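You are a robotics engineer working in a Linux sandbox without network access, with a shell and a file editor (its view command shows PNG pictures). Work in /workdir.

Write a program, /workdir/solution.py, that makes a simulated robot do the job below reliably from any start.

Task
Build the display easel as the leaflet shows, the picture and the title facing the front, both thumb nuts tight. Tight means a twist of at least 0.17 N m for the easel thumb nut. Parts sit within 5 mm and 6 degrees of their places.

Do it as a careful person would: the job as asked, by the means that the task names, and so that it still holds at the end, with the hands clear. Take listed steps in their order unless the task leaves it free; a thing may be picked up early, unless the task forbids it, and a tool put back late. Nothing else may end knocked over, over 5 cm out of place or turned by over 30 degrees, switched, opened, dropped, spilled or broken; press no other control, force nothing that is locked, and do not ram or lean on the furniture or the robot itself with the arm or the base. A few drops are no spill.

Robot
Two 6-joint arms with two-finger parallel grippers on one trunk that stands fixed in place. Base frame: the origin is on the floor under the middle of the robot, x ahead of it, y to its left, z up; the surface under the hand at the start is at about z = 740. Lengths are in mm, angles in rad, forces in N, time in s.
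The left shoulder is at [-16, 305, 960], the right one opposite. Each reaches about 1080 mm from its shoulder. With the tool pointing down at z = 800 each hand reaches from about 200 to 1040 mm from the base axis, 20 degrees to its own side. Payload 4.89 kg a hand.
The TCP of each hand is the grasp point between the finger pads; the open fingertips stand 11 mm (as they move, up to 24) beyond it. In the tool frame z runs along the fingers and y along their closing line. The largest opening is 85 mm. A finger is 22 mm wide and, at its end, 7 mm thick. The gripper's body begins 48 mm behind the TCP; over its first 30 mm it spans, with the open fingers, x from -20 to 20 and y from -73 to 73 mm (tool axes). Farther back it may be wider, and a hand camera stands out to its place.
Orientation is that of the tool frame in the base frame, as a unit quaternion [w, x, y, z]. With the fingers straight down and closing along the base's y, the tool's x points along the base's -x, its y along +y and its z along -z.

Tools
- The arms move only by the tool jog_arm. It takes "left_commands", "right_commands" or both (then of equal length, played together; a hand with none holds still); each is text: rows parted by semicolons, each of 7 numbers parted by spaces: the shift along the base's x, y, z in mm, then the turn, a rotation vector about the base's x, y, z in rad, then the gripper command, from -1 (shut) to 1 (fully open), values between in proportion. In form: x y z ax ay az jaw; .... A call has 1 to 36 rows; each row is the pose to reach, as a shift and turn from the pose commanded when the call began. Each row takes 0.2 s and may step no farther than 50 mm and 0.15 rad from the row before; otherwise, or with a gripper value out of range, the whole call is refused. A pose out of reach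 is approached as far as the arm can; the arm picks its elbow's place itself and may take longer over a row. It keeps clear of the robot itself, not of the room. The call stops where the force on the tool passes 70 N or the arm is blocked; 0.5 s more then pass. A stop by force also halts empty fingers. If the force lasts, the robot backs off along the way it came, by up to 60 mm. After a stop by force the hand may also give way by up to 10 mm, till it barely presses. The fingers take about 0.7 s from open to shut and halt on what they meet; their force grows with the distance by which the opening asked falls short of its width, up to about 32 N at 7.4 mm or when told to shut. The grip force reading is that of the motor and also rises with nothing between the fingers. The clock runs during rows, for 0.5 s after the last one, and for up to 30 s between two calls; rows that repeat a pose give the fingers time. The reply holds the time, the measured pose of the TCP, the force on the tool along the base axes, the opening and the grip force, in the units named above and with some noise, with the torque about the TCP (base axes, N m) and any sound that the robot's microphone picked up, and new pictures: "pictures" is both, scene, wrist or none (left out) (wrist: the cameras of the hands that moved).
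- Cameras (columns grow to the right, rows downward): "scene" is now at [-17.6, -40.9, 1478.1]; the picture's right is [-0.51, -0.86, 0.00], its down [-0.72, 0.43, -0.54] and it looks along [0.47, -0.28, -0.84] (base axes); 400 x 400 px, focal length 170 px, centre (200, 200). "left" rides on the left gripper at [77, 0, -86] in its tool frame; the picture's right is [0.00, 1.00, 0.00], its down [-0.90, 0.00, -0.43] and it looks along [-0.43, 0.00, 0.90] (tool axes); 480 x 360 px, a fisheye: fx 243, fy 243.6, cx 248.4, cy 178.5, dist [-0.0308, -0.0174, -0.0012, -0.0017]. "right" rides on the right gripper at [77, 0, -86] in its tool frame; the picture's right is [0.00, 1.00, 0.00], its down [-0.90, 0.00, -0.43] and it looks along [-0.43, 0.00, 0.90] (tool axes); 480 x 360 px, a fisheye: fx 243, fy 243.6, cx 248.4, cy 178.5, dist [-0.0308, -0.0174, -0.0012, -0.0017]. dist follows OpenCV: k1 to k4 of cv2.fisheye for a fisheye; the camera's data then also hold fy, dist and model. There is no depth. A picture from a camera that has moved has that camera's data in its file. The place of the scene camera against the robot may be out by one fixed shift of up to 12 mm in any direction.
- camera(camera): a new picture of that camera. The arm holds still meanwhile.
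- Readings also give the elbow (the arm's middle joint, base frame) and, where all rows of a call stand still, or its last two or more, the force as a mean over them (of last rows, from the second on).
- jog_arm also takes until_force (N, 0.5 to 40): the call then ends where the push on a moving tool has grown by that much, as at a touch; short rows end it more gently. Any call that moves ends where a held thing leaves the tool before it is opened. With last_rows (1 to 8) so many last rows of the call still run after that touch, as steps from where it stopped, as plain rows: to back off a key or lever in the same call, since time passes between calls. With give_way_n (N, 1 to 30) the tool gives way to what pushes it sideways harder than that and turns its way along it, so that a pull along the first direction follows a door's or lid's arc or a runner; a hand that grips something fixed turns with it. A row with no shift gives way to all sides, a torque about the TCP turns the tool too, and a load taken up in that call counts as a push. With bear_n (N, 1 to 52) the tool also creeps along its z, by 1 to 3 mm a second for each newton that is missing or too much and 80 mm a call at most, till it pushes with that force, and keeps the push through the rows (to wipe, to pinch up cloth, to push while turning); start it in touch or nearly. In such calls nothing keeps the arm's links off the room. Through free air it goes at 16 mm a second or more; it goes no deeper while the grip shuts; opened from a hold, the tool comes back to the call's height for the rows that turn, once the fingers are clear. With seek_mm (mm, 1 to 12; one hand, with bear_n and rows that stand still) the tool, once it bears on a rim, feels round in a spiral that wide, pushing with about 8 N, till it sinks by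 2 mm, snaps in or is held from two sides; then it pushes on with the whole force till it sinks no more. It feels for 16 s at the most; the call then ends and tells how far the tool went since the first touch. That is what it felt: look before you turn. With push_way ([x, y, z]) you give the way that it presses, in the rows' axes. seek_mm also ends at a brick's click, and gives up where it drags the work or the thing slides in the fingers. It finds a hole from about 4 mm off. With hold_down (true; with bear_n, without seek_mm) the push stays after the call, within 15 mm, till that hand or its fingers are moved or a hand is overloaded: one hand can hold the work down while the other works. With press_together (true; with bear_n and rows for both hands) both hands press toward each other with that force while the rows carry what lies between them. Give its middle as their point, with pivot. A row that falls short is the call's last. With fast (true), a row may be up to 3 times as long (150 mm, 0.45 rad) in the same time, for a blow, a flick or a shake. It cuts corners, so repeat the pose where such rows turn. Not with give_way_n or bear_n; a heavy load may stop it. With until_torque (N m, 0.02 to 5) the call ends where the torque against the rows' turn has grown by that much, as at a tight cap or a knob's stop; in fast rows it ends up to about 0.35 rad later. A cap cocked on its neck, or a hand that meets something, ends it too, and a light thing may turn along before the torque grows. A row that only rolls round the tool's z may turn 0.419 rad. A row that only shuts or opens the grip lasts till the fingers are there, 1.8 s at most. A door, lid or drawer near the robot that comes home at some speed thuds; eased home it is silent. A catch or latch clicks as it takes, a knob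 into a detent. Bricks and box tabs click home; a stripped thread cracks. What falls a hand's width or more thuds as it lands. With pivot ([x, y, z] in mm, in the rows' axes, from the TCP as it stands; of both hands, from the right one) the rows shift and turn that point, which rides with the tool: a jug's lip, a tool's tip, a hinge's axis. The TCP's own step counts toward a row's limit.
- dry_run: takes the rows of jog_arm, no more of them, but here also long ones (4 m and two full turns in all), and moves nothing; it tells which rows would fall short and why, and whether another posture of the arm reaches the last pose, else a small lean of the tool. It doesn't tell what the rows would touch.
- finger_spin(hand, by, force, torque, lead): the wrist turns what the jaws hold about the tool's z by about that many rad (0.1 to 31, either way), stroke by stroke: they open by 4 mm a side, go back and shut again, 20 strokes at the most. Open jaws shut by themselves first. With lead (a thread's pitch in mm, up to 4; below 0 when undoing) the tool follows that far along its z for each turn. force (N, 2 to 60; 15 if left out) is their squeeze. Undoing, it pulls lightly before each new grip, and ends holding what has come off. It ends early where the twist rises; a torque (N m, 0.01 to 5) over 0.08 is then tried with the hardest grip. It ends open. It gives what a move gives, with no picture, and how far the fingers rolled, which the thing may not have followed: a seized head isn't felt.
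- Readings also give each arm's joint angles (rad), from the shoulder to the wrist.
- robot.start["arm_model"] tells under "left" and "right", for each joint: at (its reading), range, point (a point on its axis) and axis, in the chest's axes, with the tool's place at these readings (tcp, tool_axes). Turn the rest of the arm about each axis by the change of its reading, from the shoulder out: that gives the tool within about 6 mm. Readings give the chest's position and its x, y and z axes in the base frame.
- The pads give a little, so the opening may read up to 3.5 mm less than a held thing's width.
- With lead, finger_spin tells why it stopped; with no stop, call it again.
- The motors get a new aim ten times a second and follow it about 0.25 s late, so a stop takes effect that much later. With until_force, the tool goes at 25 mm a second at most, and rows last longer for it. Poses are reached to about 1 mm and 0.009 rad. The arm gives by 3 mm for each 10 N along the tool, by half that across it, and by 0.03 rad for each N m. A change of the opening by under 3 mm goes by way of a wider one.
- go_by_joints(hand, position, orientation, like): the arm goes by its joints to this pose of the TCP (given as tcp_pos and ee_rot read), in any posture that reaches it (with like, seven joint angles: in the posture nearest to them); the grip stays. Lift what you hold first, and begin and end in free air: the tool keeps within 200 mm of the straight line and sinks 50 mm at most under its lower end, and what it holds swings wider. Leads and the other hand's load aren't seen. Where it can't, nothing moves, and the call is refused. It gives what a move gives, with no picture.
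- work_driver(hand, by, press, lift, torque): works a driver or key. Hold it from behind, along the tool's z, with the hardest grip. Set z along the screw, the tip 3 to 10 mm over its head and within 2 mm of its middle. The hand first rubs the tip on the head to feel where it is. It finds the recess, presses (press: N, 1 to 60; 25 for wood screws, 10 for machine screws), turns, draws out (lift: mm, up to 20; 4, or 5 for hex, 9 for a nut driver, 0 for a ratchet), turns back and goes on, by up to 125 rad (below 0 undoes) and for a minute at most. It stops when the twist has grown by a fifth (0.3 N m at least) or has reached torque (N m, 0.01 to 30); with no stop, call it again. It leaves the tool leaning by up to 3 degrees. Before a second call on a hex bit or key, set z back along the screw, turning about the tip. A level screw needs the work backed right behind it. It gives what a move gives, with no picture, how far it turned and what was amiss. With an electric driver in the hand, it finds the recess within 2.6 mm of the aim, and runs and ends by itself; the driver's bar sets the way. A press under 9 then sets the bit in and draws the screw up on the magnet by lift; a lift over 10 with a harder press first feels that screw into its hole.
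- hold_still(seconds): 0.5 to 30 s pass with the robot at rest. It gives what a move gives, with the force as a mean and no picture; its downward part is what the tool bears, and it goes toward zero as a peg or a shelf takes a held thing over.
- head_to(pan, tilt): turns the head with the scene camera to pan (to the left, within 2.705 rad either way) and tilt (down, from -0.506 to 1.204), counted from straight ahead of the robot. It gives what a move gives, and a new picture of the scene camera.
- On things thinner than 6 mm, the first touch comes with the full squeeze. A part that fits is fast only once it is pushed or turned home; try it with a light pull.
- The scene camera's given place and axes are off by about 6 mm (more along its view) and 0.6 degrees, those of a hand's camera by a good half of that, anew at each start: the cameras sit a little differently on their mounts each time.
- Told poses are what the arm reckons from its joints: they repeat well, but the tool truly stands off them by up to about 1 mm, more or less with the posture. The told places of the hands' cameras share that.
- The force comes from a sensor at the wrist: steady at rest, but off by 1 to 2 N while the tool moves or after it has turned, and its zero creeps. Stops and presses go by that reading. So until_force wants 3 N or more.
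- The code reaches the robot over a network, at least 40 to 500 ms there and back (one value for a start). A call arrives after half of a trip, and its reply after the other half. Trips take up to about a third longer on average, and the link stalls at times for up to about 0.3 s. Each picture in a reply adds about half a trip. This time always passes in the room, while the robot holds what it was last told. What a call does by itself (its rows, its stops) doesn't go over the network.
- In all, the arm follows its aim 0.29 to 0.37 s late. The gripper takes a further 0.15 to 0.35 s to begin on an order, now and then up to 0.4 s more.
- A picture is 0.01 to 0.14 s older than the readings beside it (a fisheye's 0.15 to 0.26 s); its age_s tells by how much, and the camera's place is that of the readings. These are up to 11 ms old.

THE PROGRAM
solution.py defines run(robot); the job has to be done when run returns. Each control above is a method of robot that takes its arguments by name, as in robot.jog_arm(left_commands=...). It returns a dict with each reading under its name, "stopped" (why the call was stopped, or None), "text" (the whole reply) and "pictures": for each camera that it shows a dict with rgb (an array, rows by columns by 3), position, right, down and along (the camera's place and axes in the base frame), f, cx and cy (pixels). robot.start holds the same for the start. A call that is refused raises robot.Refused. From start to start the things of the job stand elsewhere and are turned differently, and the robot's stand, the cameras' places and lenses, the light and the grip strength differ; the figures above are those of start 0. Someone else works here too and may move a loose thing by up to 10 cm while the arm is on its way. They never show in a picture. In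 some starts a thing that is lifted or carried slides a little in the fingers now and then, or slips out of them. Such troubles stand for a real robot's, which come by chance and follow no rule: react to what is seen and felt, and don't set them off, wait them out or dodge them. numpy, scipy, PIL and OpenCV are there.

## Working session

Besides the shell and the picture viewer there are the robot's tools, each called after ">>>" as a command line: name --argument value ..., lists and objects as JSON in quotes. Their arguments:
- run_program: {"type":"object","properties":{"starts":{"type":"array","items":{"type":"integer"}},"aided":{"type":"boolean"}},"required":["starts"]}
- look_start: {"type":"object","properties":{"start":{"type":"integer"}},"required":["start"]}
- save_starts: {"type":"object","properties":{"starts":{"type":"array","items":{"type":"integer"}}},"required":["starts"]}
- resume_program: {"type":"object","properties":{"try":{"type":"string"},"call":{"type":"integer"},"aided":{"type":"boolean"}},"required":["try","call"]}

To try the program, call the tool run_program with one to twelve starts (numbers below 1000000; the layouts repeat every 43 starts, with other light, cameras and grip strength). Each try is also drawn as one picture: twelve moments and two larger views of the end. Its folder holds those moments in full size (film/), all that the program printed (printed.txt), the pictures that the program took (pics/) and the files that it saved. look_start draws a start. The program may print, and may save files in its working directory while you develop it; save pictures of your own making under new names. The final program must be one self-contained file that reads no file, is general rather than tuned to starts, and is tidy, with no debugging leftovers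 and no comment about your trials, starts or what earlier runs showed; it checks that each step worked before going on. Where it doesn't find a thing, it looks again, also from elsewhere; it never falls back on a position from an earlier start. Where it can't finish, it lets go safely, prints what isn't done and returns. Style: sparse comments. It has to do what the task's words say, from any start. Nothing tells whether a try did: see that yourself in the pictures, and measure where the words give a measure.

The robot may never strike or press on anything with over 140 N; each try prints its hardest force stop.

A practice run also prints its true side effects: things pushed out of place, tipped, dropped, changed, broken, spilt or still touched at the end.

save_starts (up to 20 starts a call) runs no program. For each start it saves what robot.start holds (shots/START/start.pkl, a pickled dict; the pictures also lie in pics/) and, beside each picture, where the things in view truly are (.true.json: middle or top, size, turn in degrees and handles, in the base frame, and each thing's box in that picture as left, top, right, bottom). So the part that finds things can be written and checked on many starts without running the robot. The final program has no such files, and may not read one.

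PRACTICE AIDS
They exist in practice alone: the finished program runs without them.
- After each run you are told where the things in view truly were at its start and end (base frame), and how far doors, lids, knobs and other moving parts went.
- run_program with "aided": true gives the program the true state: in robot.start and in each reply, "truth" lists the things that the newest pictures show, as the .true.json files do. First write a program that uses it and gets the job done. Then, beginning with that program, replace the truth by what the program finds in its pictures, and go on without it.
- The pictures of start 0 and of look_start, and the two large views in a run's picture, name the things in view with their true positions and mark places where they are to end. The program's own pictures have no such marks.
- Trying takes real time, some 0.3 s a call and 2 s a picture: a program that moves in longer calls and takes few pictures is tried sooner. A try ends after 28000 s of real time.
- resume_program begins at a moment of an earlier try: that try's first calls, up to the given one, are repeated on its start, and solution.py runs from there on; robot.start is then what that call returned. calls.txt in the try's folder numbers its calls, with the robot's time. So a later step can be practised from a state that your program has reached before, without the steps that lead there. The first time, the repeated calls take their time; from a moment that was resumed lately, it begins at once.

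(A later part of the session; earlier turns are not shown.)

>>> run_program --starts '[3,8,16,27,38,12]' --aided true

```text
start 3: the program ran to its end; ended at 1081 s after 395 calls; force stops 0; side effects: de clamp is still touched; picture: runs/019_start3/film.png
truly, at the start (base frame, mm): weighted easel plinth middle [647.0, -428.0, 755.0], turned 102.0 degrees; easel post middle [604.0, -235.0, 748.0], turned -89.0 degrees; tusk peg middle [459.0, -318.0, 745.0], turned -48.0 degrees; thick washer middle [515.0, -149.0, 743.0], turned 13.0 degrees; easel post middle [589.0, -195.0, 748.0], turned -90.0 degrees; tusk peg middle [402.0, -433.0, 745.0], turned 131.0 degrees; thick washer middle [533.0, -330.0, 743.0], turned -73.0 degrees; wide picture ledge middle [560.0, -604.0, 748.0], turned 4.0 degrees; display picture middle [649.0, -139.0, 796.0], turned 7.0 degrees; clamp bar middle [591.0, -677.0, 748.0], turned 3.0 degrees; head rail middle [561.0, -750.0, 746.0], turned 8.0 degrees; sloped title block middle [537.0, -411.0, 750.0], turned -81.0 degrees; easel thumb nut middle [475.0, -431.0, 747.0], turned 54.0 degrees; easel thumb nut middle [504.0, -515.0, 747.0], turned 120.0 degrees; grooved picture block middle [649.0, -139.0, 749.0], turned 7.0 degrees
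truly, at the end (base frame, mm): weighted easel plinth middle [648.0, -428.0, 755.0], turned -98.0 degrees; easel post middle [645.0, -517.0, 864.0], turned -98.0 degrees; tusk peg middle [640.0, -516.0, 797.0], turned -97.0 degrees; easel post middle [670.0, -343.0, 864.0], turned -98.0 degrees; tusk peg middle [667.0, -343.0, 797.0], turned -98.0 degrees; thick washer middle [533.0, -330.0, 743.0], turned -73.0 degrees; wide picture ledge middle [657.0, -430.0, 810.0], turned -98.0 degrees; display picture middle [657.0, -432.0, 865.0], turned -98.0 degrees; clamp bar middle [333.0, -364.0, 1247.0], turned -17.0 degrees; head rail middle [561.0, -750.0, 746.0], turned 8.0 degrees; sloped title block middle [537.0, -411.0, 750.0], turned -81.0 degrees; easel thumb nut middle [475.0, -431.0, 747.0], turned 54.0 degrees; easel thumb nut middle [504.0, -515.0, 747.0], turned 120.0 degrees; easel leaflet middle [845.0, -414.0, 873.0], turned -90.0 degrees; grooved picture block middle [649.0, -139.0, 749.0], turned 7.0 degrees
clamp bar: the clamp bar does not go home
clamp bar: the clamp bar does not go home
clamp bar: the clamp bar does not go home
clamp bar: the clamp bar does not go home
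clamp bar: the clamp bar does not go home
clamp bar: the clamp bar does not go home
clamp bar: the clamp bar does not go home
clamp bar: the clamp bar does not go home
clamp bar: the clamp bar does not go home
clamp bar: the left arm cannot get out of the way
Stopped: the clamp bar could not be put in its place. Not done: clamp bar, head rail, right washer, left washer, right thumb nut, left thumb nut, title block.

start 8: the program ran to its end; ended at 743 s after 245 calls; force stops 0; side effects: none; picture: runs/019_start8/film.png
truly, at the start (base frame, mm): weighted easel plinth middle [689.0, 149.0, 755.0], turned -37.0 degrees; easel post middle [511.0, 238.0, 748.0], turned -42.0 degrees; tusk peg middle [524.0, 73.0, 745.0], turned -38.0 degrees; thick washer middle [655.0, -43.0, 743.0], turned -81.0 degrees; easel post middle [491.0, 272.0, 748.0], turned -45.0 degrees; tusk peg middle [411.0, 90.0, 745.0], turned -126.0 degrees; thick washer middle [659.0, -156.0, 743.0], turned -90.0 degrees; wide picture ledge middle [769.0, -6.0, 748.0], turned 44.0 degrees; display picture middle [440.0, 352.0, 796.0], turned 69.0 degrees; clamp bar middle [824.0, -41.0, 748.0], turned 40.0 degrees; head rail middle [883.0, -113.0, 746.0], turned 51.0 degrees; sloped title block middle [540.0, 150.0, 750.0], turned -65.0 degrees; easel thumb nut middle [555.0, -66.0, 747.0], turned 54.0 degrees; easel thumb nut middle [617.0, 34.0, 747.0], turned 3.0 degrees; easel leaflet middle [809.0, 304.0, 873.0], turned -47.0 degrees; grooved picture block middle [440.0, 352.0, 749.0], turned 69.0 degrees
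truly, at the end (base frame, mm): weighted easel plinth middle [689.0, 149.0, 755.0], turned -37.0 degrees; easel post middle [765.0, 103.0, 864.0], turned -37.0 degrees; tusk peg middle [624.0, 207.0, 797.0], turned -37.0 degrees; thick washer middle [654.0, -45.0, 743.0], turned -91.0 degrees; easel post middle [625.0, 210.0, 864.0], turned -37.0 degrees; tusk peg middle [764.0, 101.0, 797.0], turned -37.0 degrees; thick washer middle [766.0, 104.0, 970.0], turned 8.0 degrees; wide picture ledge middle [695.0, 157.0, 810.0], turned 143.0 degrees; display picture middle [695.0, 156.0, 862.0], turned -37.0 degrees; clamp bar middle [695.0, 156.0, 914.0], turned -37.0 degrees; head rail middle [694.0, 157.0, 961.0], turned -37.0 degrees; sloped title block middle [540.0, 150.0, 750.0], turned -65.0 degrees; easel thumb nut middle [555.0, -66.0, 747.0], turned 54.0 degrees; easel thumb nut middle [617.0, 34.0, 747.0], turned 3.0 degrees; easel leaflet middle [809.0, 304.0, 873.0], turned -47.0 degrees
left peg: the fingers missed the peg
left peg: the peg is not as it was
left washer: no free way for the right arm
left washer: no free way for the right arm
left washer: no free way for the right arm
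left washer: no free way for the right arm
left washer: no free way for the right arm
left washer: no free way for the right arm
left washer: no free way for the right arm
left washer: no free way for the right arm
left washer: no free way for the right arm
left washer: no free way for the right arm
Stopped: the left washer could not be put in its place. Not done: left washer, right thumb nut, left thumb nut, title block.

start 16: the program ran to its end; ended at 1373 s after 427 calls; force stops 4, the hardest at 70 N; side effects: none; picture: runs/019_start16/film.png
truly, at the start (base frame, mm): weighted easel plinth middle [439.0, -293.0, 755.0], turned -90.0 degrees; easel post middle [439.0, -95.0, 748.0], turned -90.0 degrees; tusk peg middle [329.0, -313.0, 745.0], turned 138.0 degrees; thick washer middle [240.0, -236.0, 743.0], turned 36.0 degrees; easel post middle [422.0, -39.0, 748.0], turned -92.0 degrees; tusk peg middle [241.0, -324.0, 745.0], turned 124.0 degrees; thick washer middle [342.0, -532.0, 743.0], turned -53.0 degrees; wide picture ledge middle [440.0, -450.0, 748.0], turned 0.0 degrees; display picture middle [427.0, 37.0, 796.0], turned -18.0 degrees; clamp bar middle [542.0, -519.0, 748.0], turned 8.0 degrees; head rail middle [484.0, -597.0, 746.0], turned -3.0 degrees; sloped title block middle [349.0, -231.0, 750.0], turned -102.0 degrees; easel thumb nut middle [300.0, -373.0, 747.0], turned 61.0 degrees; easel thumb nut middle [347.0, -380.0, 747.0], turned 92.0 degrees; easel leaflet middle [680.0, -235.0, 873.0], turned -92.0 degrees; grooved picture block middle [427.0, 37.0, 749.0], turned -18.0 degrees
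truly, at the end (base frame, mm): weighted easel plinth middle [464.0, -293.0, 755.0], turned -70.0 degrees; easel post middle [503.0, -372.0, 864.0], turned -71.0 degrees; tusk peg middle [500.0, -373.0, 797.0], turned -71.0 degrees; thick washer middle [442.0, -207.0, 970.0], turned 122.0 degrees; easel post middle [443.0, -207.0, 864.0], turned -70.0 degrees; tusk peg middle [440.0, -208.0, 797.0], turned -70.0 degrees; thick washer middle [503.0, -372.0, 970.0], turned 27.0 degrees; wide picture ledge middle [473.0, -289.0, 810.0], turned 110.0 degrees; display picture middle [473.0, -289.0, 862.0], turned -70.0 degrees; clamp bar middle [473.0, -290.0, 914.0], turned -70.0 degrees; head rail middle [472.0, -290.0, 961.0], turned -70.0 degrees; sloped title block middle [349.0, -231.0, 750.0], turned -102.0 degrees; easel thumb nut middle [558.0, -434.0, 752.0], turned 22.0 degrees; easel thumb nut middle [541.0, -278.0, 747.0], turned 117.0 degrees; easel leaflet middle [680.0, -235.0, 873.0], turned -92.0 degrees; grooved picture block middle [427.0, 37.0, 749.0], turned -18.0 degrees
left post: the left arm cannot get out of the way
left post: the left arm cannot get out of the way
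left post: the left arm cannot get out of the way
left washer: stopped in row 3 (right hand): the held thing left the tool; the commanded pose is now the measured one
right thumb nut: stopped in row 3 (right hand): the force on the tool passed its limit at 70 N (the readings are from after the stop); the commanded pose is now the measured one
right thumb nut: stopped in row 2 (right hand): the force on the tool passed its limit at 70 N (the readings are from after the stop); the commanded pose is now the measured one
right thumb nut: stopped in row 2 (right hand): the force on the tool passed its limit at 70 N (the readings are from after the stop); the commanded pose is now the measured one
right thumb nut: stopped in row 2 (right hand): the force on the tool passed its limit at 70 N (the readings are from after the stop); the commanded pose is now the measured one
right thumb nut: there is no way to take hold of the thumb nut
right thumb nut: there is no way to take hold of the thumb nut
right thumb nut: there is no way to take hold of the thumb nut
right thumb nut: there is no way to take hold of the thumb nut
right thumb nut: there is no way to take hold of the thumb nut
right thumb nut: there is no way to take hold of the thumb nut
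Stopped: the right thumb nut could not be put in its place. Not done: right thumb nut, left thumb nut, title block.

start 27: the program ran to its end; ended at 1824 s after 613 calls; force stops 0; side effects: none; picture: runs/019_start27/film.png
truly, at the start (base frame, mm): weighted easel plinth middle [677.0, 163.0, 755.0], turned -53.0 degrees; easel post middle [519.0, 243.0, 748.0], turned -45.0 degrees; tusk peg middle [419.0, 128.0, 745.0], turned -154.0 degrees; thick washer middle [548.0, 138.0, 743.0], turned -66.0 degrees; easel post middle [485.0, 285.0, 748.0], turned -41.0 degrees; tusk peg middle [513.0, 16.0, 745.0], turned 150.0 degrees; thick washer middle [529.0, -38.0, 743.0], turned 122.0 degrees; wide picture ledge middle [749.0, -20.0, 748.0], turned -134.0 degrees; display picture middle [377.0, 284.0, 796.0], turned 61.0 degrees; clamp bar middle [895.0, 30.0, 748.0], turned 44.0 degrees; head rail middle [896.0, -59.0, 746.0], turned 55.0 degrees; sloped title block middle [588.0, 83.0, 750.0], turned -64.0 degrees; easel thumb nut middle [595.0, -87.0, 747.0], turned -32.0 degrees; easel thumb nut middle [598.0, -19.0, 747.0], turned 85.0 degrees; easel leaflet middle [806.0, 312.0, 873.0], turned -48.0 degrees; grooved picture block middle [377.0, 284.0, 749.0], turned 61.0 degrees
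truly, at the end (base frame, mm): 
right post: the right post does not go home
right post: the right post does not go home
right post: the right post does not go home
clamp bar: the clamp bar does not go home
clamp bar: the clamp bar does not go home
clamp bar: the clamp bar slipped out of the fingers
clamp bar: the clamp bar does not go home
clamp bar: the clamp bar does not go home
clamp bar: the clamp bar does not go home
clamp bar: the clamp bar does not go home
clamp bar: the clamp bar does not go home
clamp bar: the clamp bar does not go home
clamp bar: the clamp bar does not go home
Stopped: the clamp bar could not be put in its place. Not done: clamp bar, head rail, right washer, left washer, right thumb nut, left thumb nut, title block.

start 38: the program ran to its end; ended at 688 s after 289 calls; force stops 0; side effects: none; picture: runs/019_start38/film.png
truly, at the start (base frame, mm): weighted easel plinth middle [506.0, -287.0, 755.0], turned -87.0 degrees; easel post middle [491.0, -137.0, 748.0], turned -89.0 degrees; tusk peg middle [338.0, -200.0, 745.0], turned -34.0 degrees; thick washer middle [514.0, -452.0, 743.0], turned 108.0 degrees; easel post middle [500.0, -86.0, 748.0], turned -86.0 degrees; tusk peg middle [331.0, -398.0, 745.0], turned 178.0 degrees; thick washer middle [308.0, -82.0, 743.0], turned 145.0 degrees; wide picture ledge middle [505.0, -521.0, 748.0], turned 0.0 degrees; display picture middle [419.0, 7.0, 796.0], turned 4.0 degrees; clamp bar middle [356.0, -585.0, 748.0], turned 177.0 degrees; head rail middle [439.0, -659.0, 746.0], turned -13.0 degrees; sloped title block middle [397.0, -232.0, 750.0], turned -89.0 degrees; easel thumb nut middle [352.0, -294.0, 747.0], turned -161.0 degrees; easel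 thumb nut middle [408.0, -352.0, 747.0], turned 20.0 degrees; grooved picture block middle [419.0, 7.0, 749.0], turned 4.0 degrees; easel leaflet middle [744.0, -315.0, 873.0], turned -90.0 degrees
truly, at the end (base frame, mm): weighted easel plinth middle [507.0, -303.0, 755.0], turned -88.0 degrees; easel post middle [573.0, -142.0, 748.0], turned -54.0 degrees; tusk peg middle [338.0, -200.0, 745.0], turned -34.0 degrees; thick washer middle [514.0, -452.0, 743.0], turned 108.0 degrees; easel post middle [520.0, -390.0, 864.0], turned -88.0 degrees; tusk peg middle [331.0, -398.0, 745.0], turned 178.0 degrees; thick washer middle [308.0, -82.0, 743.0], turned 145.0 degrees; wide picture ledge middle [505.0, -521.0, 748.0], turned 0.0 degrees; display picture middle [419.0, 7.0, 796.0], turned 4.0 degrees; clamp bar middle [356.0, -585.0, 748.0], turned 177.0 degrees; head rail middle [439.0, -659.0, 746.0], turned -13.0 degrees; sloped title block middle [397.0, -232.0, 750.0], turned -89.0 degrees; easel thumb nut middle [352.0, -294.0, 747.0], turned -161.0 degrees; easel thumb nut middle [408.0, -352.0, 747.0], turned 20.0 degrees; grooved picture block middle [419.0, 7.0, 749.0], turned 4.0 degrees; easel leaflet middle [744.0, -315.0, 873.0], turned -90.0 degrees
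left post: the post slipped out of the fingers
left post: the left post has slid too far in the fingers
left post: the left post has slid too far in the fingers
left post: the left post has slid too far in the fingers
left post: the left post has slid too far in the fingers
left post: the post slipped out of the fingers
left post: something lies where the post was to be set down
left post: the left post does not go home
left post: the left post does not go home
left post: the post slipped out of the fingers
Stopped: the left post could not be put in its place. Not done: left post, right peg, left peg, ledge, picture, clamp bar, head rail, right washer, left washer, right thumb nut, left thumb nut, title block.

start 12: the program ran to its end; ended at 2601 s after 620 calls; force stops 1, the hardest at 70 N; side effects: none; picture: runs/019_start12/film.png
truly, at the start (base frame, mm): weighted easel plinth middle [552.0, -373.0, 755.0], turned -81.0 degrees; easel post middle [504.0, -194.0, 748.0], turned -84.0 degrees; tusk peg middle [393.0, -266.0, 745.0], turned -28.0 degrees; thick washer middle [318.0, -566.0, 743.0], turned -28.0 degrees; easel post middle [492.0, -139.0, 748.0], turned -95.0 degrees; tusk peg middle [311.0, -341.0, 745.0], turned -12.0 degrees; thick washer middle [305.0, -397.0, 743.0], turned -157.0 degrees; wide picture ledge middle [497.0, -538.0, 748.0], turned -2.0 degrees; display picture middle [488.0, -51.0, 796.0], turned -27.0 degrees; clamp bar middle [549.0, -633.0, 748.0], turned 7.0 degrees; head rail middle [425.0, -710.0, 746.0], turned 8.0 degrees; sloped title block middle [411.0, -341.0, 750.0], turned -118.0 degrees; easel thumb nut middle [340.0, -448.0, 747.0], turned -81.0 degrees; easel thumb nut middle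 [387.0, -432.0, 747.0], turned 96.0 degrees; grooved picture block middle [488.0, -51.0, 749.0], turned -27.0 degrees; easel leaflet middle [747.0, -330.0, 873.0], turned -91.0 degrees
truly, at the end (base frame, mm): weighted easel plinth middle [552.0, -373.0, 755.0], turned -81.0 degrees; easel post middle [576.0, -458.0, 864.0], turned -82.0 degrees; tusk peg middle [545.0, -285.0, 797.0], turned -81.0 degrees; thick washer middle [576.0, -459.0, 970.0], turned -1.0 degrees; easel post middle [548.0, -284.0, 864.0], turned -81.0 degrees; tusk peg middle [573.0, -459.0, 797.0], turned -82.0 degrees; thick washer middle [548.0, -283.0, 970.0], turned -88.0 degrees; wide picture ledge middle [561.0, -371.0, 810.0], turned 99.0 degrees; display picture middle [561.0, -370.0, 862.0], turned -81.0 degrees; clamp bar middle [562.0, -371.0, 914.0], turned -81.0 degrees; head rail middle [562.0, -371.0, 961.0], turned -82.0 degrees; sloped title block middle [411.0, -341.0, 750.0], turned -118.0 degrees; easel thumb nut middle [576.0, -458.0, 980.0], turned 129.0 degrees; easel thumb nut middle [636.0, -467.0, 752.0], turned -17.0 degrees; easel leaflet middle [749.0, -329.0, 873.0], turned -91.0 degrees; grooved picture block middle [488.0, -51.0, 749.0], turned -27.0 degrees
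clamp bar: the clamp bar does not go home
clamp bar: the clamp bar does not go home
clamp bar: the clamp bar does not go home
right thumb nut: stopped in row 2 (right hand): the force on the tool passed its limit at 70 N (the readings are from after the stop); the commanded pose is now the measured one
right thumb nut: there is no way to take hold of the thumb nut
right thumb nut: there is no way to take hold of the thumb nut
right thumb nut: there is no way to take hold of the thumb nut
right thumb nut: there is no way to take hold of the thumb nut
right thumb nut: there is no way to take hold of the thumb nut
right thumb nut: there is no way to take hold of the thumb nut
right thumb nut: there is no way to take hold of the thumb nut
right thumb nut: there is no way to take hold of the thumb nut
right thumb nut: there is no way to take hold of the thumb nut
Stopped: the right thumb nut could not be put in its place. Not done: right thumb nut, left thumb nut, title block.
```

```bash
cd /workdir; ls -l runs/019*/log.pkl; wc -l src/*.py dev/*; cat dev/lg; cat dev/build.sh; cat tmp/cfg.py; cat dev/x3.py; cat dev/hook.py
```

```text
-rw-r--r-- 1 agent agent 155531124 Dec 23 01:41 runs/019_start12/log.pkl
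-rw-r--r-- 1 agent agent 113632659 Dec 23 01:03 runs/019_start16/log.pkl
-rw-r--r-- 1 agent agent 123804270 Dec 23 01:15 runs/019_start27/log.pkl
-rw-r--r-- 1 agent agent  85970116 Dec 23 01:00 runs/019_start3/log.pkl
-rw-r--r-- 1 agent agent  64187467 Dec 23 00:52 runs/019_start38/log.pkl
-rw-r--r-- 1 agent agent  63427660 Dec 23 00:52 runs/019_start8/log.pkl
   100 src/a_geometry.py
   113 src/b_shapes.py
   282 src/c_vision.py
   279 src/d_motion.py
   239 src/e_find.py
   128 src/f_cell.py
   206 src/g_plan.py
   171 src/h_hand.py
   236 src/i_build.py
    49 src/y_run.py
    47 dev/ba.py
    28 dev/base0.py
    12 dev/build.sh
    14 dev/cam.py
    46 dev/dims.py
    32 dev/fake.py
    53 dev/grip.py
    39 dev/hook.py
    35 dev/layouts.py
     3 dev/lg
    48 dev/lib.py
    15 dev/mont.py
    14 dev/slides.py
     4 dev/sub.py
    10 dev/t1.py
    25 dev/t_col.py
    33 dev/t_find.py
    19 dev/t_held.py
    16 dev/t_table.py
    12 dev/table.py
    58 dev/x1.py
    21 dev/x2.py
    15 dev/x3.py
    16 dev/x4.py
  2418 total
#!/bin/bash
# compact log view: lg run start [sed-range]
sed -n "${3:-1,\$}p" /workdir/runs/$(printf %03d $1)_start$2/log.txt | sed -E 's/\[ +/[/g; s/ +\]/]/g; s/  +/ /g; s/-0\.([] ])/0\1/g; s/([0-9])\.([] ])/\1\2/g; s/([[ -])0\./\1./g; s/ y-?0 t0//; s/-0\.0/0/g; s/ F \[.*M \[[^]]*\]//' | cut -c1-170
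#!/bin/bash
# usage: build.sh final | build.sh [extra dev files...]
cd /workdir
python3 - "$@" <<'P'
import glob,sys
final=sys.argv[1:]==['final']
parts=[open(f).read().strip('\n') for f in sorted(glob.glob('src/[a-z]_*.py'))+([] if final else sys.argv[1:])]
text='\n\n\n'.join(parts)+'\n'
if final: text=''.join(l for l in text.splitlines(True) if not l.rstrip().endswith('#D'))
open('solution.py','w').write(text)
P
python3 -m py_compile solution.py && wc -l solution.py; rm -rf __pycache__
RESUME=None;LAST=12
_run=run;_clear=stand_clear
def stand_clear(cell):
    keep(cell,13,'end');_clear(cell)
    if 'truth' in cell.robot.start:
        with contextlib.suppress(Trouble):
            cell.look_at(put(cell.plinth.T,(0,0,120)),(300,360,420),(55,45,35),cell.plinth.T)
def run(robot):
  try:
    if not RESUME: return _run(robot)
    cell=Cell(robot);first=RESUME[1];restore(cell,pickle.load(open(RESUME[0]+'/log.pkl','rb'))[2][first])
    for k,step in list(enumerate(leaflet_steps()))[first:LAST+1]:
        keep(cell,k,step.name);persist(cell,step.name,lambda:advance(cell,step))
    stand_clear(cell)
  except Stuck as e: log('GIVE UP',e)
  finally: pickle.dump((robot.start,LOG,STATES,HELD),open('log.pkl','wb'))
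import pickle
np.set_printoptions(suppress=True,precision=1,linewidth=160)
NAMES={'weighted easel plinth':PLINTH,'easel post':POST,'tusk peg':PEG,'thick washer':WASHER,'wide picture ledge':LEDGE,'display picture':PICTURE,'clamp bar':CLAMP,'head rail':RAIL,'sloped title block':TITLE,'easel thumb nut':NUT,'grooved picture block':STAND}
def truth_bodies(T):
    B=[]
    for t in T:
        s=NAMES.get(t['name'])
        if s is None: continue
        R=turned(Z*t['yaw']*DEG)
        if s is POST and t['tilt']>45: R=R@turned(-X*np.pi/2)
        B.append(Body(s,pose(t['centre'])@R@pose(-s.middle)))
    return B
LOG=[];STATES={};LF=open('log.txt','w')
def log(*a): print(*a,file=LF,flush=True)
_call=Cell.call
def call(self,name,**kw):
    r=_call(self,name,**kw);LOG.append((name,kw,r));return r
Cell.call=call
def err(cell,b):
    c=[t for t in cell.reading.get('truth') or [] if NAMES.get(t['name']) is b.shape]
    if not c: return ''
    t=min(c,key=lambda t:norm(t['centre']-b.middle))
    return f"true{b.T[:3,:3].T@(t['centre']-b.middle)} y{wrap(t['yaw']-heading(b.T)/DEG,180):.0f} t{t['tilt']}"
def note(arm,tag):
    r=arm.cell.reading;log(' '+tag,'#%d'%len(LOG),arm.name[0],arm.tool[:3,3],'w',arm.opening,'F',arm.force,'M',r[arm.name+'_moment'],*[l.replace("the force on the tool changed by as much as was asked; the commanded pose now lies on the row's line, as far along as the tool got",'touch') for l in r['text'].split('\n') if not l.startswith(('left_','right_','left j','right j','chest','head','time'))])
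HELD=[]
def keep(cell,k,name=''):
    log('==',k,name,'call',len(LOG),'t',cell.reading['time_s'])
    STATES[k]=dict(call=len(LOG),site=cell.site,table=cell.table.T,leaflet=cell.leaflet.T,loose=[(b.shape.name,b.T) for b in cell.loose],built=[(b.shape.name,b.T) for b in cell.built],arms=[(a.aim,a.jaw,a.camera.mount,a.camera.gain) for a in cell.arms])
def restore(cell,s):
    by={x.name:x for x in NAMES.values()}
    cell.furnish(Body(TABLE,s['table']),Body(LEAFLET,s['leaflet']))
    cell.loose=[Body(by[n],T) for n,T in s['loose']];cell.built=[Body(by[n],T) for n,T in s['built']];cell.plinth=cell.built[0];cell.site=s['site']
    for a,v in zip(cell.arms,s['arms']): a.aim,a.jaw,a.camera.mount,a.camera.gain=v
    LOG.extend([('old',{},{})]*s['call'])
def stock(cell):
    B=truth_bodies(cell.reading.get('truth') or []);K=cell.loose+cell.built
    ok=lambda f,b: f.shape is b.shape and norm(f.middle-b.middle)<6 and (f.shape in(WASHER,NUT,STAND) or min(apart(f.T@S,b.T)[1] for S in f.shape.likenesses)<.15)
    return len(K),'MISS',[b.shape.name for b in B if not any(ok(f,b) for f in K)],'FALSE',[(f.shape.name,f.middle) for f in K if B and not any(ok(f,b) for b in B)]
```

```bash
cd /workdir; cat src/a_geometry.py src/b_shapes.py
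```

```text
"""Builds the display easel. Lengths are in mm; poses are 4 x 4 matrices."""
import contextlib
import copy
import itertools

import cv2
import numpy as np
from scipy.spatial.transform import Rotation

X, Y, Z = np.eye(3)
DEG = np.pi / 180
inv = np.linalg.inv


class Trouble(Exception):
    """A step did not work this time."""


class Slip(Trouble):
    """A held part has left the fingers."""

    def __init__(self, shape, point):
        super().__init__(f"the {shape.name} slipped out of the fingers")
        self.shape, self.point = shape, point


class Stuck(Exception):
    """The job cannot be finished."""


# ---------------------------------------------------------------- geometry

def norm(v):
    return np.linalg.norm(v, axis=-1)


def unit(v):
    return np.asarray(v, float) / (norm(v)[..., None] + 1e-12)


def wrap(angle, period=2 * np.pi):
    return (angle + period / 2) % period - period / 2


def rotvec(T):
    return Rotation.from_matrix(T[..., :3, :3]).as_rotvec()


def pose(shift=(0, 0, 0), turn=(0, 0, 0)):
    shift, turn = np.broadcast_arrays(np.asarray(shift, float), np.asarray(turn, float))
    T = np.zeros(shift.shape[:-1] + (4, 4))
    T[..., :3, :3] = Rotation.from_rotvec(turn.copy()).as_matrix()
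    T[..., :3, 3] = shift
    T[..., 3, 3] = 1
    return T


def turned(turn):
    return pose(turn=turn)


def frame(origin, x, z):
    z = unit(z)
    y = unit(np.cross(z, x))
    return np.vstack([np.column_stack([np.cross(y, z), y, z, origin]), [0, 0, 0, 1]])


def about(point, turn):
    return pose(point, turn) @ pose(-np.asarray(point, float))


def raised(T, height):
    return pose(height * Z) @ T


def put(T, points):
    points = np.asarray(points, float)
    shift = T[..., :3, 3] if T.ndim == 2 or points.ndim == 1 else T[..., None, :3, 3]
    return points @ np.swapaxes(T[..., :3, :3], -1, -2) + shift


def heading(T, axis=0):
    return np.arctan2(T[1, axis], T[0, axis])


def blend(A, B, shares):
    shares = np.asarray(shares, float)[:, None]
    T = turned(shares * rotvec(B @ inv(A))) @ A
    T[:, :3, 3] = A[:3, 3] + shares * (B[:3, 3] - A[:3, 3])
    return T


def apart(A, B):
    return norm(A[:3, 3] - B[:3, 3]), norm(rotvec(A @ inv(B)))


def lines(*corners):
    return np.concatenate([blend(A, B, np.linspace(0, 1, 2 + int(apart(A, B)[0] / 15)))
                           for A, B in itertools.pairwise(corners)])


# ---------------------------------------------------------------- the kit

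def rectangle(length, width, x=0.0, y=0.0):
    return np.array([[1, -1], [1, 1], [-1, 1], [-1, -1]]) * [length / 2, width / 2] + [x, y]


def circle(diameter, x=0.0, sides=32):
    a = np.arange(sides) * 2 * np.pi / sides
    return np.column_stack([np.cos(a), np.sin(a)]) * diameter / 2 / np.cos(np.pi / sides) + [x, 0]


class Shape:
    """A part's edges, as samples to be matched in pictures, and the boxes that it fills."""

    def __init__(self, name, spacing):
        self.name, self.spacing = name, spacing
        self.samples = np.zeros((0, 16))
        self.boxes, self.grips, self.likenesses = [], [], [np.eye(4)]

    def edge(self, a, b, face1, face2, width1=99, width2=99, smooth=False):
        a, b = np.array(a, float), np.array(b, float)
        length = norm(b - a)
        trim = min(0.25 * length, 0.6 * self.spacing)
        count = max(1, round((length - 2 * trim) / self.spacing))
        along = trim + (np.arange(count) + 0.5) / count * (length - 2 * trim)
        rest = np.r_[unit(b - a), unit(face1), unit(face2), width1, width2, smooth, length / count]
        rows = np.column_stack([a + along[:, None] * unit(b - a), np.tile(rest, (count, 1))])
        self.samples = np.vstack([self.samples, rows])
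        return self

    def prism(self, outline, low, high, place=np.eye(4), ends=(True, True)):
        ring = np.column_stack([outline, np.zeros(len(outline))])
        sides = np.roll(ring, -1, 0) - ring
        faces, up = unit(np.cross(sides, Z)) @ place[:3, :3].T, place[:3, 2]
        foot, top = put(place, ring + low * Z), put(place, ring + high * Z)
        smooth = len(ring) > 8
        widths = np.full(len(ring), 99.0) if smooth else norm(sides)
        for i in range(len(ring)):
            j = (i + 1) % len(ring)
            across = np.ptp(top @ faces[i])
            self.edge(foot[i], top[i], faces[i - 1], faces[i], widths[i - 1], widths[i], smooth)
            if ends[0]:
                self.edge(foot[i], foot[j], -up, faces[i], across, high - low)
            if ends[1]:
                self.edge(top[i], top[j], up, faces[i], across, high - low)
        corners = np.vstack([foot, top])
        return self.box(corners.min(0), corners.max(0))

    def hole(self, outline, level, place=np.eye(4), side=1):
        rim = put(place, np.column_stack([outline, np.full(len(outline), level)]))
        face, across = side * place[:3, 2], np.ptp(outline, axis=0).min()
        for a, b in zip(rim, np.roll(rim, -1, 0)):
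            self.edge(a, b, face, face, across, across)
        return self

    def box(self, low, high):
        self.boxes.append((np.array(low, float), np.array(high, float)))
        self.low = np.min([b[0] for b in self.boxes], 0)
        self.high = np.max([b[1] for b in self.boxes], 0)
        self.middle = (self.low + self.high) / 2
        self.corners = np.array([c for b in self.boxes for c in itertools.product(*zip(*b))])
        return self


# Each part's frame is as it sits in the easel: origin at its foot, x to the right, y to the back.
SPAN, POST_Y, RECESS_Y = 88.0, 10.0, -36.0
SOCKET_DEPTH, RECESS_DEPTH, GROOVE_DEPTH, CLAMP_GROOVE_DEPTH = 24.0, 4.0, 6.0, 6.0
SLOT, SHOULDER, STUD_TIP, THREAD, PITCH = 52.0, 209.0, 237.0, 6.2, 1.0
FROM_FRONT, FROM_SIDE = frame((0, 0, 0), X, -Y), frame((0, 0, 0), Y, X)

PLINTH = Shape("plinth", 2.5).prism(rectangle(230, 110), 0, 30).hole(rectangle(66, 20, 0, RECESS_Y), 30)
LEDGE = Shape("ledge", 2.5).prism(rectangle(216, 44), 0, 16).hole(rectangle(142, 18), 16)
CLAMP = Shape("clamp bar", 2.5).prism(rectangle(208, 30), 0, 16).hole(rectangle(142, 18), 0, side=-1)
RAIL = Shape("head rail", 2.5).prism(rectangle(208, 24), 0, 12)
for _x in (-SPAN, SPAN):
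    PLINTH.hole(rectangle(16.6, 16.6, _x, POST_Y), 30)
    for _bar, _rim in ((LEDGE, rectangle(17.6, 17.6, _x)), (CLAMP, rectangle(17.6, 17.6, _x)),
                       (RAIL, circle(8, _x, 16))):
        _bar.hole(_rim, _bar.high[2]).hole(_rim, 0, side=-1)

POST = Shape("post", 2.0).prism(rectangle(16, 16), 2.5, SHOULDER - 2.5)
POST.prism(circle(6, sides=24), SHOULDER, STUD_TIP, ends=(False, True))
for _side in (1, -1):
    POST.hole(rectangle(6.6, 10.6, 0, SLOT), 8 * _side, FROM_FRONT, _side)

PEG = Shape("peg", 1.2).prism(rectangle(20, 18, 0, -9), 0, 10)
PEG.prism(rectangle(6, 24, 0, 12), 0, 10).box((-1.5, 24, 2), (1.5, 28, 8))
for _a, _b in itertools.pairwise([(3, 24, 10), (1.5, 28, 8), (-1.5, 28, 8), (-3, 24, 10)]):
    PEG.edge(_a, _b, Y + 1.5 * Z, Y + 1.5 * Z)
PICTURE = Shape("picture", 3.0).prism(rectangle(140, 16), 0, 100)
WASHER = Shape("washer", 1.5).prism(circle(22), 0, 6).hole(circle(6.4, sides=16), 6)
NUT = Shape("thumb nut", 1.5).prism(circle(24.5), 4, 14).hole(circle(6, sides=16), 14).box((-6, -6, 0), (6, 6, 4))
TITLE = Shape("title block", 1.5).prism(
    np.array([[9, 0], [9, 20], [3, 20], [-9, 6], [-9, 0]]), -32, 32, FROM_SIDE)
STAND = Shape("picture block", 3.0).prism(rectangle(100, 50), 0, 18)
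TABLE = Shape("table", 8.0).box((-390, -300, -40), (390, 300, 0))
for _a, _b in itertools.pairwise([(-340, -300, 0), (390, -300, 0), (390, 300, 0), (-340, 300, 0)]):
    TABLE.edge(_a, _b, Z, Z)
LEAFLET = Shape("leaflet", 6.0).hole(rectangle(420, 297, 0, 148.5), 0).box((-214, 0, -110), (214, 301, 4))
LEAFLET_LEAN = 62 * DEG
KIT = {PLINTH: 1, PICTURE: 1, LEDGE: 1, POST: 2, CLAMP: 1, RAIL: 1, TITLE: 1, NUT: 2, PEG: 2, WASHER: 2}

# The outline of the open gripper in its own camera; one half, in the tool frame.
GRIPPER = Shape("gripper", 1.0)
for _edge in np.array([[10.27, -48.66, 8.90, 9.72, -42.95, 9.39], [6.82, -42.6, 10.85, -3.92, -42.6, 10.79],
                       [-10.53, -42.6, 3.92, -10.57, -42.6, -24.79], [7.02, -56.06, -3.08, 7.21, -56.0, -22.08],
                       [12.93, -32.97, -44.68, 13.56, -22.85, -56.57], [17.1, -39.89, -55.16, 16.71, -31.4, -65.22],
                       [11.42, -74.4, -42.67, 10.9, -73.0, -57.85], [25.18, -10.36, -56.36, 24.01, -5.92, -55.76],
                       [28.25, -4.23, -58.33, 25.32, -0.36, -57.95], [7.26, -66.89, -33.38, 7.21, -61.4, -31.32]]):
    for _side in (1, -1):
        GRIPPER.edge(_edge[:3] * [1, _side, 1], _edge[3:] * [1, _side, 1], X, -X)
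```

```bash
cd /workdir; cat src/c_vision.py
```

```text
# ---------------------------------------------------------------- seeing

MOUNT = frame((76.9, 0, -85.6), Y, (-0.4301, 0, 0.9028))
BLUE = np.array([0.43, 0.57, 0.70])
# Shadows only scale the table's colour, so steps along it count less than steps across it.
CHANNELS = frame((0, 0, 0), X, BLUE)[:3, :3] * [1.6, 1.6, 0.6]


def tip_reach(opening):
    """How far the fingertips stand beyond the TCP."""
    return np.sqrt(57.5 ** 2 - (opening / 2 - 5.6) ** 2) - 33


def gripper_knee(opening):
    """Where the outer linkage of a finger bends, as the tool's y and z."""
    angle = 0.68 - 0.8 * opening / 85.2
    return 30.6 + 31.7 * np.cos(angle), -83.5 + 31.7 * np.sin(angle)


class Body:
    """A shape at a pose: in the base frame or, while it is held, in the tool frame."""

    def __init__(self, shape, T, held=False):
        self.shape, self.T, self.held = shape, T, held
        self.match = self.seen = self.quality = 0.0

    def place(self, view):
        return view.tool @ self.T if self.held else self.T

    @property
    def middle(self):
        return put(self.T, self.shape.middle)


class Camera:
    def __init__(self, mount):
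        self.told = self.mount = mount
        self.gain = np.ones(3)


class View:
    """One picture, with the tool pose and the opening that it was taken at."""

    def __init__(self, data, camera, opening=None):
        self.data, self.camera, self.opening = data, camera, opening
        self.tool = frame(data["position"], data["right"], data["along"]) @ inv(camera.told)
        self.height, self.width = data["rgb"].shape[:2]
        self._slopes = self._gaps = self._clear = None

    @property
    def eye(self):
        return self.tool @ self.camera.mount

    @property
    def colours(self):
        return (self.data["rgb"] * self.camera.gain).astype(np.float32)

    def project(self, points):
        eye, d = self.eye, self.data
        x, y, z = np.moveaxis((points - eye[:3, 3]) @ eye[:3, :3], -1, 0)
        if d.get("model") == "fisheye":
            r = np.sqrt(x * x + y * y) + 1e-9
            t = np.minimum(np.arctan2(r, z), 1.45)
            k, t2 = d["dist"], t * t
            scale = t * (1 + t2 * (k[0] + t2 * (k[1] + t2 * (k[2] + t2 * k[3])))) / r
        else:
            scale = 1 / np.maximum(z, 1.0)
        return np.stack([d["cx"] + d["f"] * x * scale, d["cy"] + d.get("fy", d["f"]) * y * scale], -1) - 0.5

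    def pixels(self, uv):
        return (np.clip(uv[..., 1] + 0.5, 0, self.height - 1).astype(np.intp),
                np.clip(uv[..., 0] + 0.5, 0, self.width - 1).astype(np.intp))

    @property
    def clear(self):
        """The pixels that show neither the rim of the lens nor the gripper."""
        if self._clear is None:
            mask = np.zeros((self.height, self.width), np.uint8)
            mask[3:-3, 3:-3] = 1
            if self.data.get("model") == "fisheye":
                rows, columns = np.indices(mask.shape)
                mask[np.hypot(columns - self.data["cx"], rows - self.data["cy"]) > self.data["f"]] = 0
            if self.opening is not None:
                for solid in gripper_solids(self.opening):
                    between = solid[:, None] + (solid - solid[:, None]) * np.array([0, .25, .5])[:, None, None, None]
                    uv = self.project(put(self.tool, between.reshape(-1, 3)))
                    cv2.fillConvexPoly(mask, cv2.convexHull(np.round(uv).astype(np.int32)), 0)
                mask = cv2.erode(mask, np.ones((5, 5), np.uint8))
            self._clear = mask > 0
        return self._clear

    @property
    def slopes(self):
        if self._slopes is None:
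            image = cv2.GaussianBlur(self.colours @ CHANNELS.astype(np.float32), (0, 0), 0.7)
            light = cv2.blur(cv2.blur(image[..., 2], (41, 41)), (41, 41))[..., None] + 40
            self._slopes = [cv2.Sobel(image, -1, i, 1 - i, scale=1 / 8) / light for i in (1, 0)]
            strength = np.sqrt(sum((s * s).sum(2) for s in self._slopes))
            self.faint = max(0.012, 3.2 * np.percentile(strength[self.clear], 30))
        return self._slopes

    @property
    def gaps(self):
        """For each of eight directions, the distance to the nearest edge that faces that way."""
        if self._gaps is None:
            gx, gy = self.slopes
            xx, yy, xy = (gx * gx).sum(2), (gy * gy).sum(2), (gx * gy).sum(2)
            angle, size = 0.5 * np.arctan2(2 * xy, xx - yy), np.minimum(np.sqrt(xx + yy) / self.faint, 300) * 100
            edges = cv2.Canny((size * np.cos(angle)).astype(np.int16), (size * np.sin(angle)).astype(np.int16),
                              100, 160, L2gradient=True) > 0
            facing = [edges & (abs(wrap(angle - k * np.pi / 8, np.pi)) < 0.42) for k in range(8)]
            self._gaps = np.array([cv2.distanceTransform((~f).astype(np.uint8), cv2.DIST_L2, 3) for f in facing])
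        return self._gaps


def gripper_solids(opening):
    """Corner points of the convex pieces of the gripper that its camera sees."""
    def slab(half, *outline):
        return np.array([(x, y, z) for x in (-half, half) for y, z in outline])

    y, z = opening / 2, tip_reach(opening)
    ky, kz = gripper_knee(opening)
    half = [slab(11.3, (y - 0.3, z), (y + 8, z), (y + 8, z - 38), (y - 0.3, z - 38)),
            slab(8, (y + 7, z - 5), (y + 12.5, z - 7), (y + 14, z - 45), (y + 2, z - 45)),
            slab(10, (y + 2, z - 42), (y + 28, z - 45), (y + 28, z - 56), (y + 2, z - 52)),
            slab(16, (y + 2, z - 41), (y + 12, z - 41), (y + 13, z - 50), (20, -81), (7, -73)),
            slab(14, (y + 19, z - 46), (y + 32, z - 48), (ky + 6, kz - 2), (ky - 6, kz))]
    palm = slab(30, (-10, -57.5), (10, -57.5), (-22, -66), (22, -66), (-22, -80), (22, -80))
    return half + [s * [1, -1, 1] for s in half] + [palm]


def hidden(points, eye, bodies, view, margin):
    """Which points lie in or behind one of the bodies."""
    out = np.zeros(len(points), bool)
    for body in bodies:
        back = inv(body.place(view))
        start = put(back, eye)
        ray = put(back, points) - start + 1e-9
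        for low, high in body.shape.boxes:
            a, b = (low - margin - start) / ray, (high + margin - start) / ray
            enter, leave = np.minimum(a, b).max(1), np.maximum(a, b).min(1)
            out |= (enter < leave) & (enter < 1) & (leave > 0)
    return out


class Outline:
    """The edge samples of one body that one view should show."""

    def __init__(self, body, view, others=(), focus=None):
        self.body, self.view = body, view
        s, T, eye = body.shape.samples, body.place(view), view.eye[:3, 3]
        sight = put(inv(T), eye) - s[:, :3]
        far = norm(sight)
        facing = np.stack([(sight * s[:, 6:9]).sum(1), (sight * s[:, 9:12]).sum(1)], 1) / far[:, None]
        crease = (facing > 0).all(1)
        breadth = np.where(facing > 0, facing * s[:, 12:14] * view.data["f"] / far[:, None], 99).min(1)
        smooth = s[:, 14] > 0
        keep = (facing > 0).any(1) & ~(crease & (smooth | (breadth < 3.5)))
        if focus is not None:
            keep &= focus(s[:, :3])
        points = put(T, s[:, :3])
        if body.shape is not GRIPPER:
            keep &= view.clear[view.pixels(view.project(points))]
        keep[keep] = ~(hidden(points[keep], eye, [body] * (len(body.shape.boxes) > 1), view, -0.9)
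                       | hidden(points[keep], eye, [b for b in others if b is not body], view, 1.2))
        self.kept, self.points, self.tangents = keep, s[keep, :3], s[keep, 3:6]
        self.trace()
        blurred = ~smooth & (breadth > 0.7) & (breadth < 3.5)
        self.weights = np.minimum(1, s[keep, 15] * self.scale / 3) * np.where(blurred[keep], 0.3, 1)

    def trace(self):
        T = self.body.place(self.view)
        self.world = put(T, self.points)
        probes = self.view.project(self.world + 0.01 * np.array([0 * X, X, Y, Z])[:, None])
        self.uv, slope = probes[0], (probes[1:] - probes[0]) / 0.01
        along = np.einsum("kni,nk->ni", slope, self.tangents @ T[:3, :3].T)
        self.scale = norm(along)
        self.along = unit(along)
        self.normal = self.along[:, ::-1] * [-1, 1]
        self.gradient = np.einsum("kni,ni->nk", slope, self.normal)

    def find_edges(self, reach):
        offsets = np.arange(-reach - 1, reach + 1.1, 0.5)
        uv = (self.uv[:, None] + offsets[:, None] * self.normal[:, None]).astype(np.float32)
        gx, gy = (cv2.remap(s, uv[..., 0], uv[..., 1], cv2.INTER_CUBIC) for s in self.view.slopes)
        across = norm(gx * self.normal[:, :1, None] + gy * self.normal[:, 1:, None])
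        askew = norm(gx * self.along[:, :1, None] + gy * self.along[:, 1:, None])[:, 1:-1]
        before, here, after = across[:, :-2], across[:, 1:-1], across[:, 2:]
        peak = (here >= before) & (here > after) & (here > self.view.faint) & (askew < 0.7 * here)
        merit = peak * np.minimum(here, 0.15) ** 0.6 * np.exp(-1.2 * (offsets[1:-1] / reach) ** 2)
        at = np.arange(len(uv)), merit.argmax(1)
        bend = np.minimum(before[at] - 2 * here[at] + after[at], -1e-9)
        offset = offsets[1:-1][at[1]] + np.clip(0.25 * (before[at] - after[at]) / bend, -0.5, 0.5)
        self.edges = self.uv + offset[:, None] * self.normal
        self.sharp = peak[at] * np.minimum(1, here[at] / (3 * self.view.faint))

    def misses(self):
        return ((self.edges - self.uv) * self.normal).sum(1)

    def lever(self, T):
        """How the samples move across their edges with a small shift and turn of the frame T."""
        return np.hstack([self.gradient @ T[:3, :3], np.cross(self.world - T[:3, 3], self.gradient) @ T[:3, :3]])


def as_seen(body, view, others):
    """The body's shape, with its edges just where the view shows them."""
    o, shape = Outline(body, view, others), copy.deepcopy(body.shape)
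    if len(o.points):
        o.find_edges(3)
        shift = o.gradient * (o.misses() * (o.sharp > 0) / norm(o.gradient) ** 2)[:, None]
        shape.samples[o.kept, :3] += shift @ body.place(view)[:3, :3]
    return shape


def nudge(step):
    return pose(step[..., :3], step[..., 3:])


def fit(body, views, slack, others=(), focus=None, pivot=np.eye(4), reaches=(5, 3, 2, 2)):
    """Moves the body till its edges lie on those in the views.

    slack is how far its pose may be out, as shifts and turns of the pivot, a frame on the body.
    """
    start, step = body.T, np.zeros(6)
    stiffness = np.diag(1 / (np.asarray(slack, float) ** 2 + 1e-12))
    body.match = body.seen = body.quality = 0.0
    for reach in reaches:
        outlines = [o for o in (Outline(body, v, others, focus) for v in views) if len(o.points)]
        if not outlines:
            return body
        for o in outlines:
            o.find_edges(reach)
        for _ in range(2):
            H, g = stiffness.copy(), -stiffness @ step
            for o in outlines:
                miss, J = o.misses(), o.lever(body.place(o.view) @ pivot)
                w = o.weights * o.sharp / (1 + (miss / (0.3 * reach)) ** 2) ** 1.5
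                H, g = H + J.T @ (J * w[:, None]), g + J.T @ (w * miss)
            step = step + np.linalg.solve(H, g)
            body.T = start @ pivot @ nudge(step) @ inv(pivot)
            for o in outlines:
                o.trace()
    body.seen = sum(o.weights.sum() for o in outlines)
    body.match = sum(o.weights[(o.sharp > 0) & (abs(o.misses()) < 1)].sum() for o in outlines) / (body.seen + 1e-9)
    body.quality = sum((o.weights * np.sqrt(o.sharp) / (1 + (o.misses() / 0.8) ** 2)).sum()
                       for o in outlines) / (body.seen + 1e-9)
    return body


def search(body, views, spans, slack, others=(), focus=None, pivot=np.eye(4), tries=3):
    """Like fit, for a pose that may be far out. spans: {axis 0 to 5 of the pivot: (how far, step)}."""
    grid = np.array(list(itertools.product(*[np.arange(-round(far / by), round(far / by) + 1)
                                             for far, by in spans.values()])))
    steps = np.zeros((len(grid), 6))
    steps[:, list(spans)] = grid * [by for _, by in spans.values()]
    changes, score = pivot @ nudge(steps) @ inv(pivot), np.zeros(len(grid))
    for o in (Outline(body, v, others, focus) for v in views):
        every = slice(None, None, 1 + len(o.points) // 160)
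        at = o.view.pixels(o.view.project(put(body.place(o.view) @ changes, o.points[every])))
        way = np.round(np.arctan2(o.normal[every, 1], o.normal[every, 0]) / (np.pi / 8)).astype(int) % 8
        near = np.where(o.view.clear[at], 1 / (1 + (np.minimum(o.view.gaps[(way,) + at], 99) / 2) ** 2), 0.3)
        score += near @ o.weights[every] * every.step
    best = None
    for _ in range(tries):
        k = score.argmax()
        score[abs(grid - grid[k]).max(1) <= 1] = -1
        trial = Body(body.shape, body.T @ changes[k], body.held)
        fit(trial, views, slack, [b for b in others if b is not body], focus, pivot, (3, 2, 2))
        if best is None or trial.quality > best.quality:
            best = trial
    vars(body).update(vars(best))
    return body


def refit(body, views, spans, slack, others=(), pivot=np.eye(4), doubt=0.08):
    """A copy of the body as the views show it: far from where it was only if that fits clearly better."""
    others = [b for b in others if b is not body]
    near = fit(Body(body.shape, body.T, body.held), views, slack, others, pivot=pivot, reaches=(3, 2, 2))
    far = search(Body(body.shape, body.T, body.held), views, spans, slack, others, pivot=pivot)
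    return far if far.quality > near.quality + doubt and far.seen > 0.5 * near.seen else near
```

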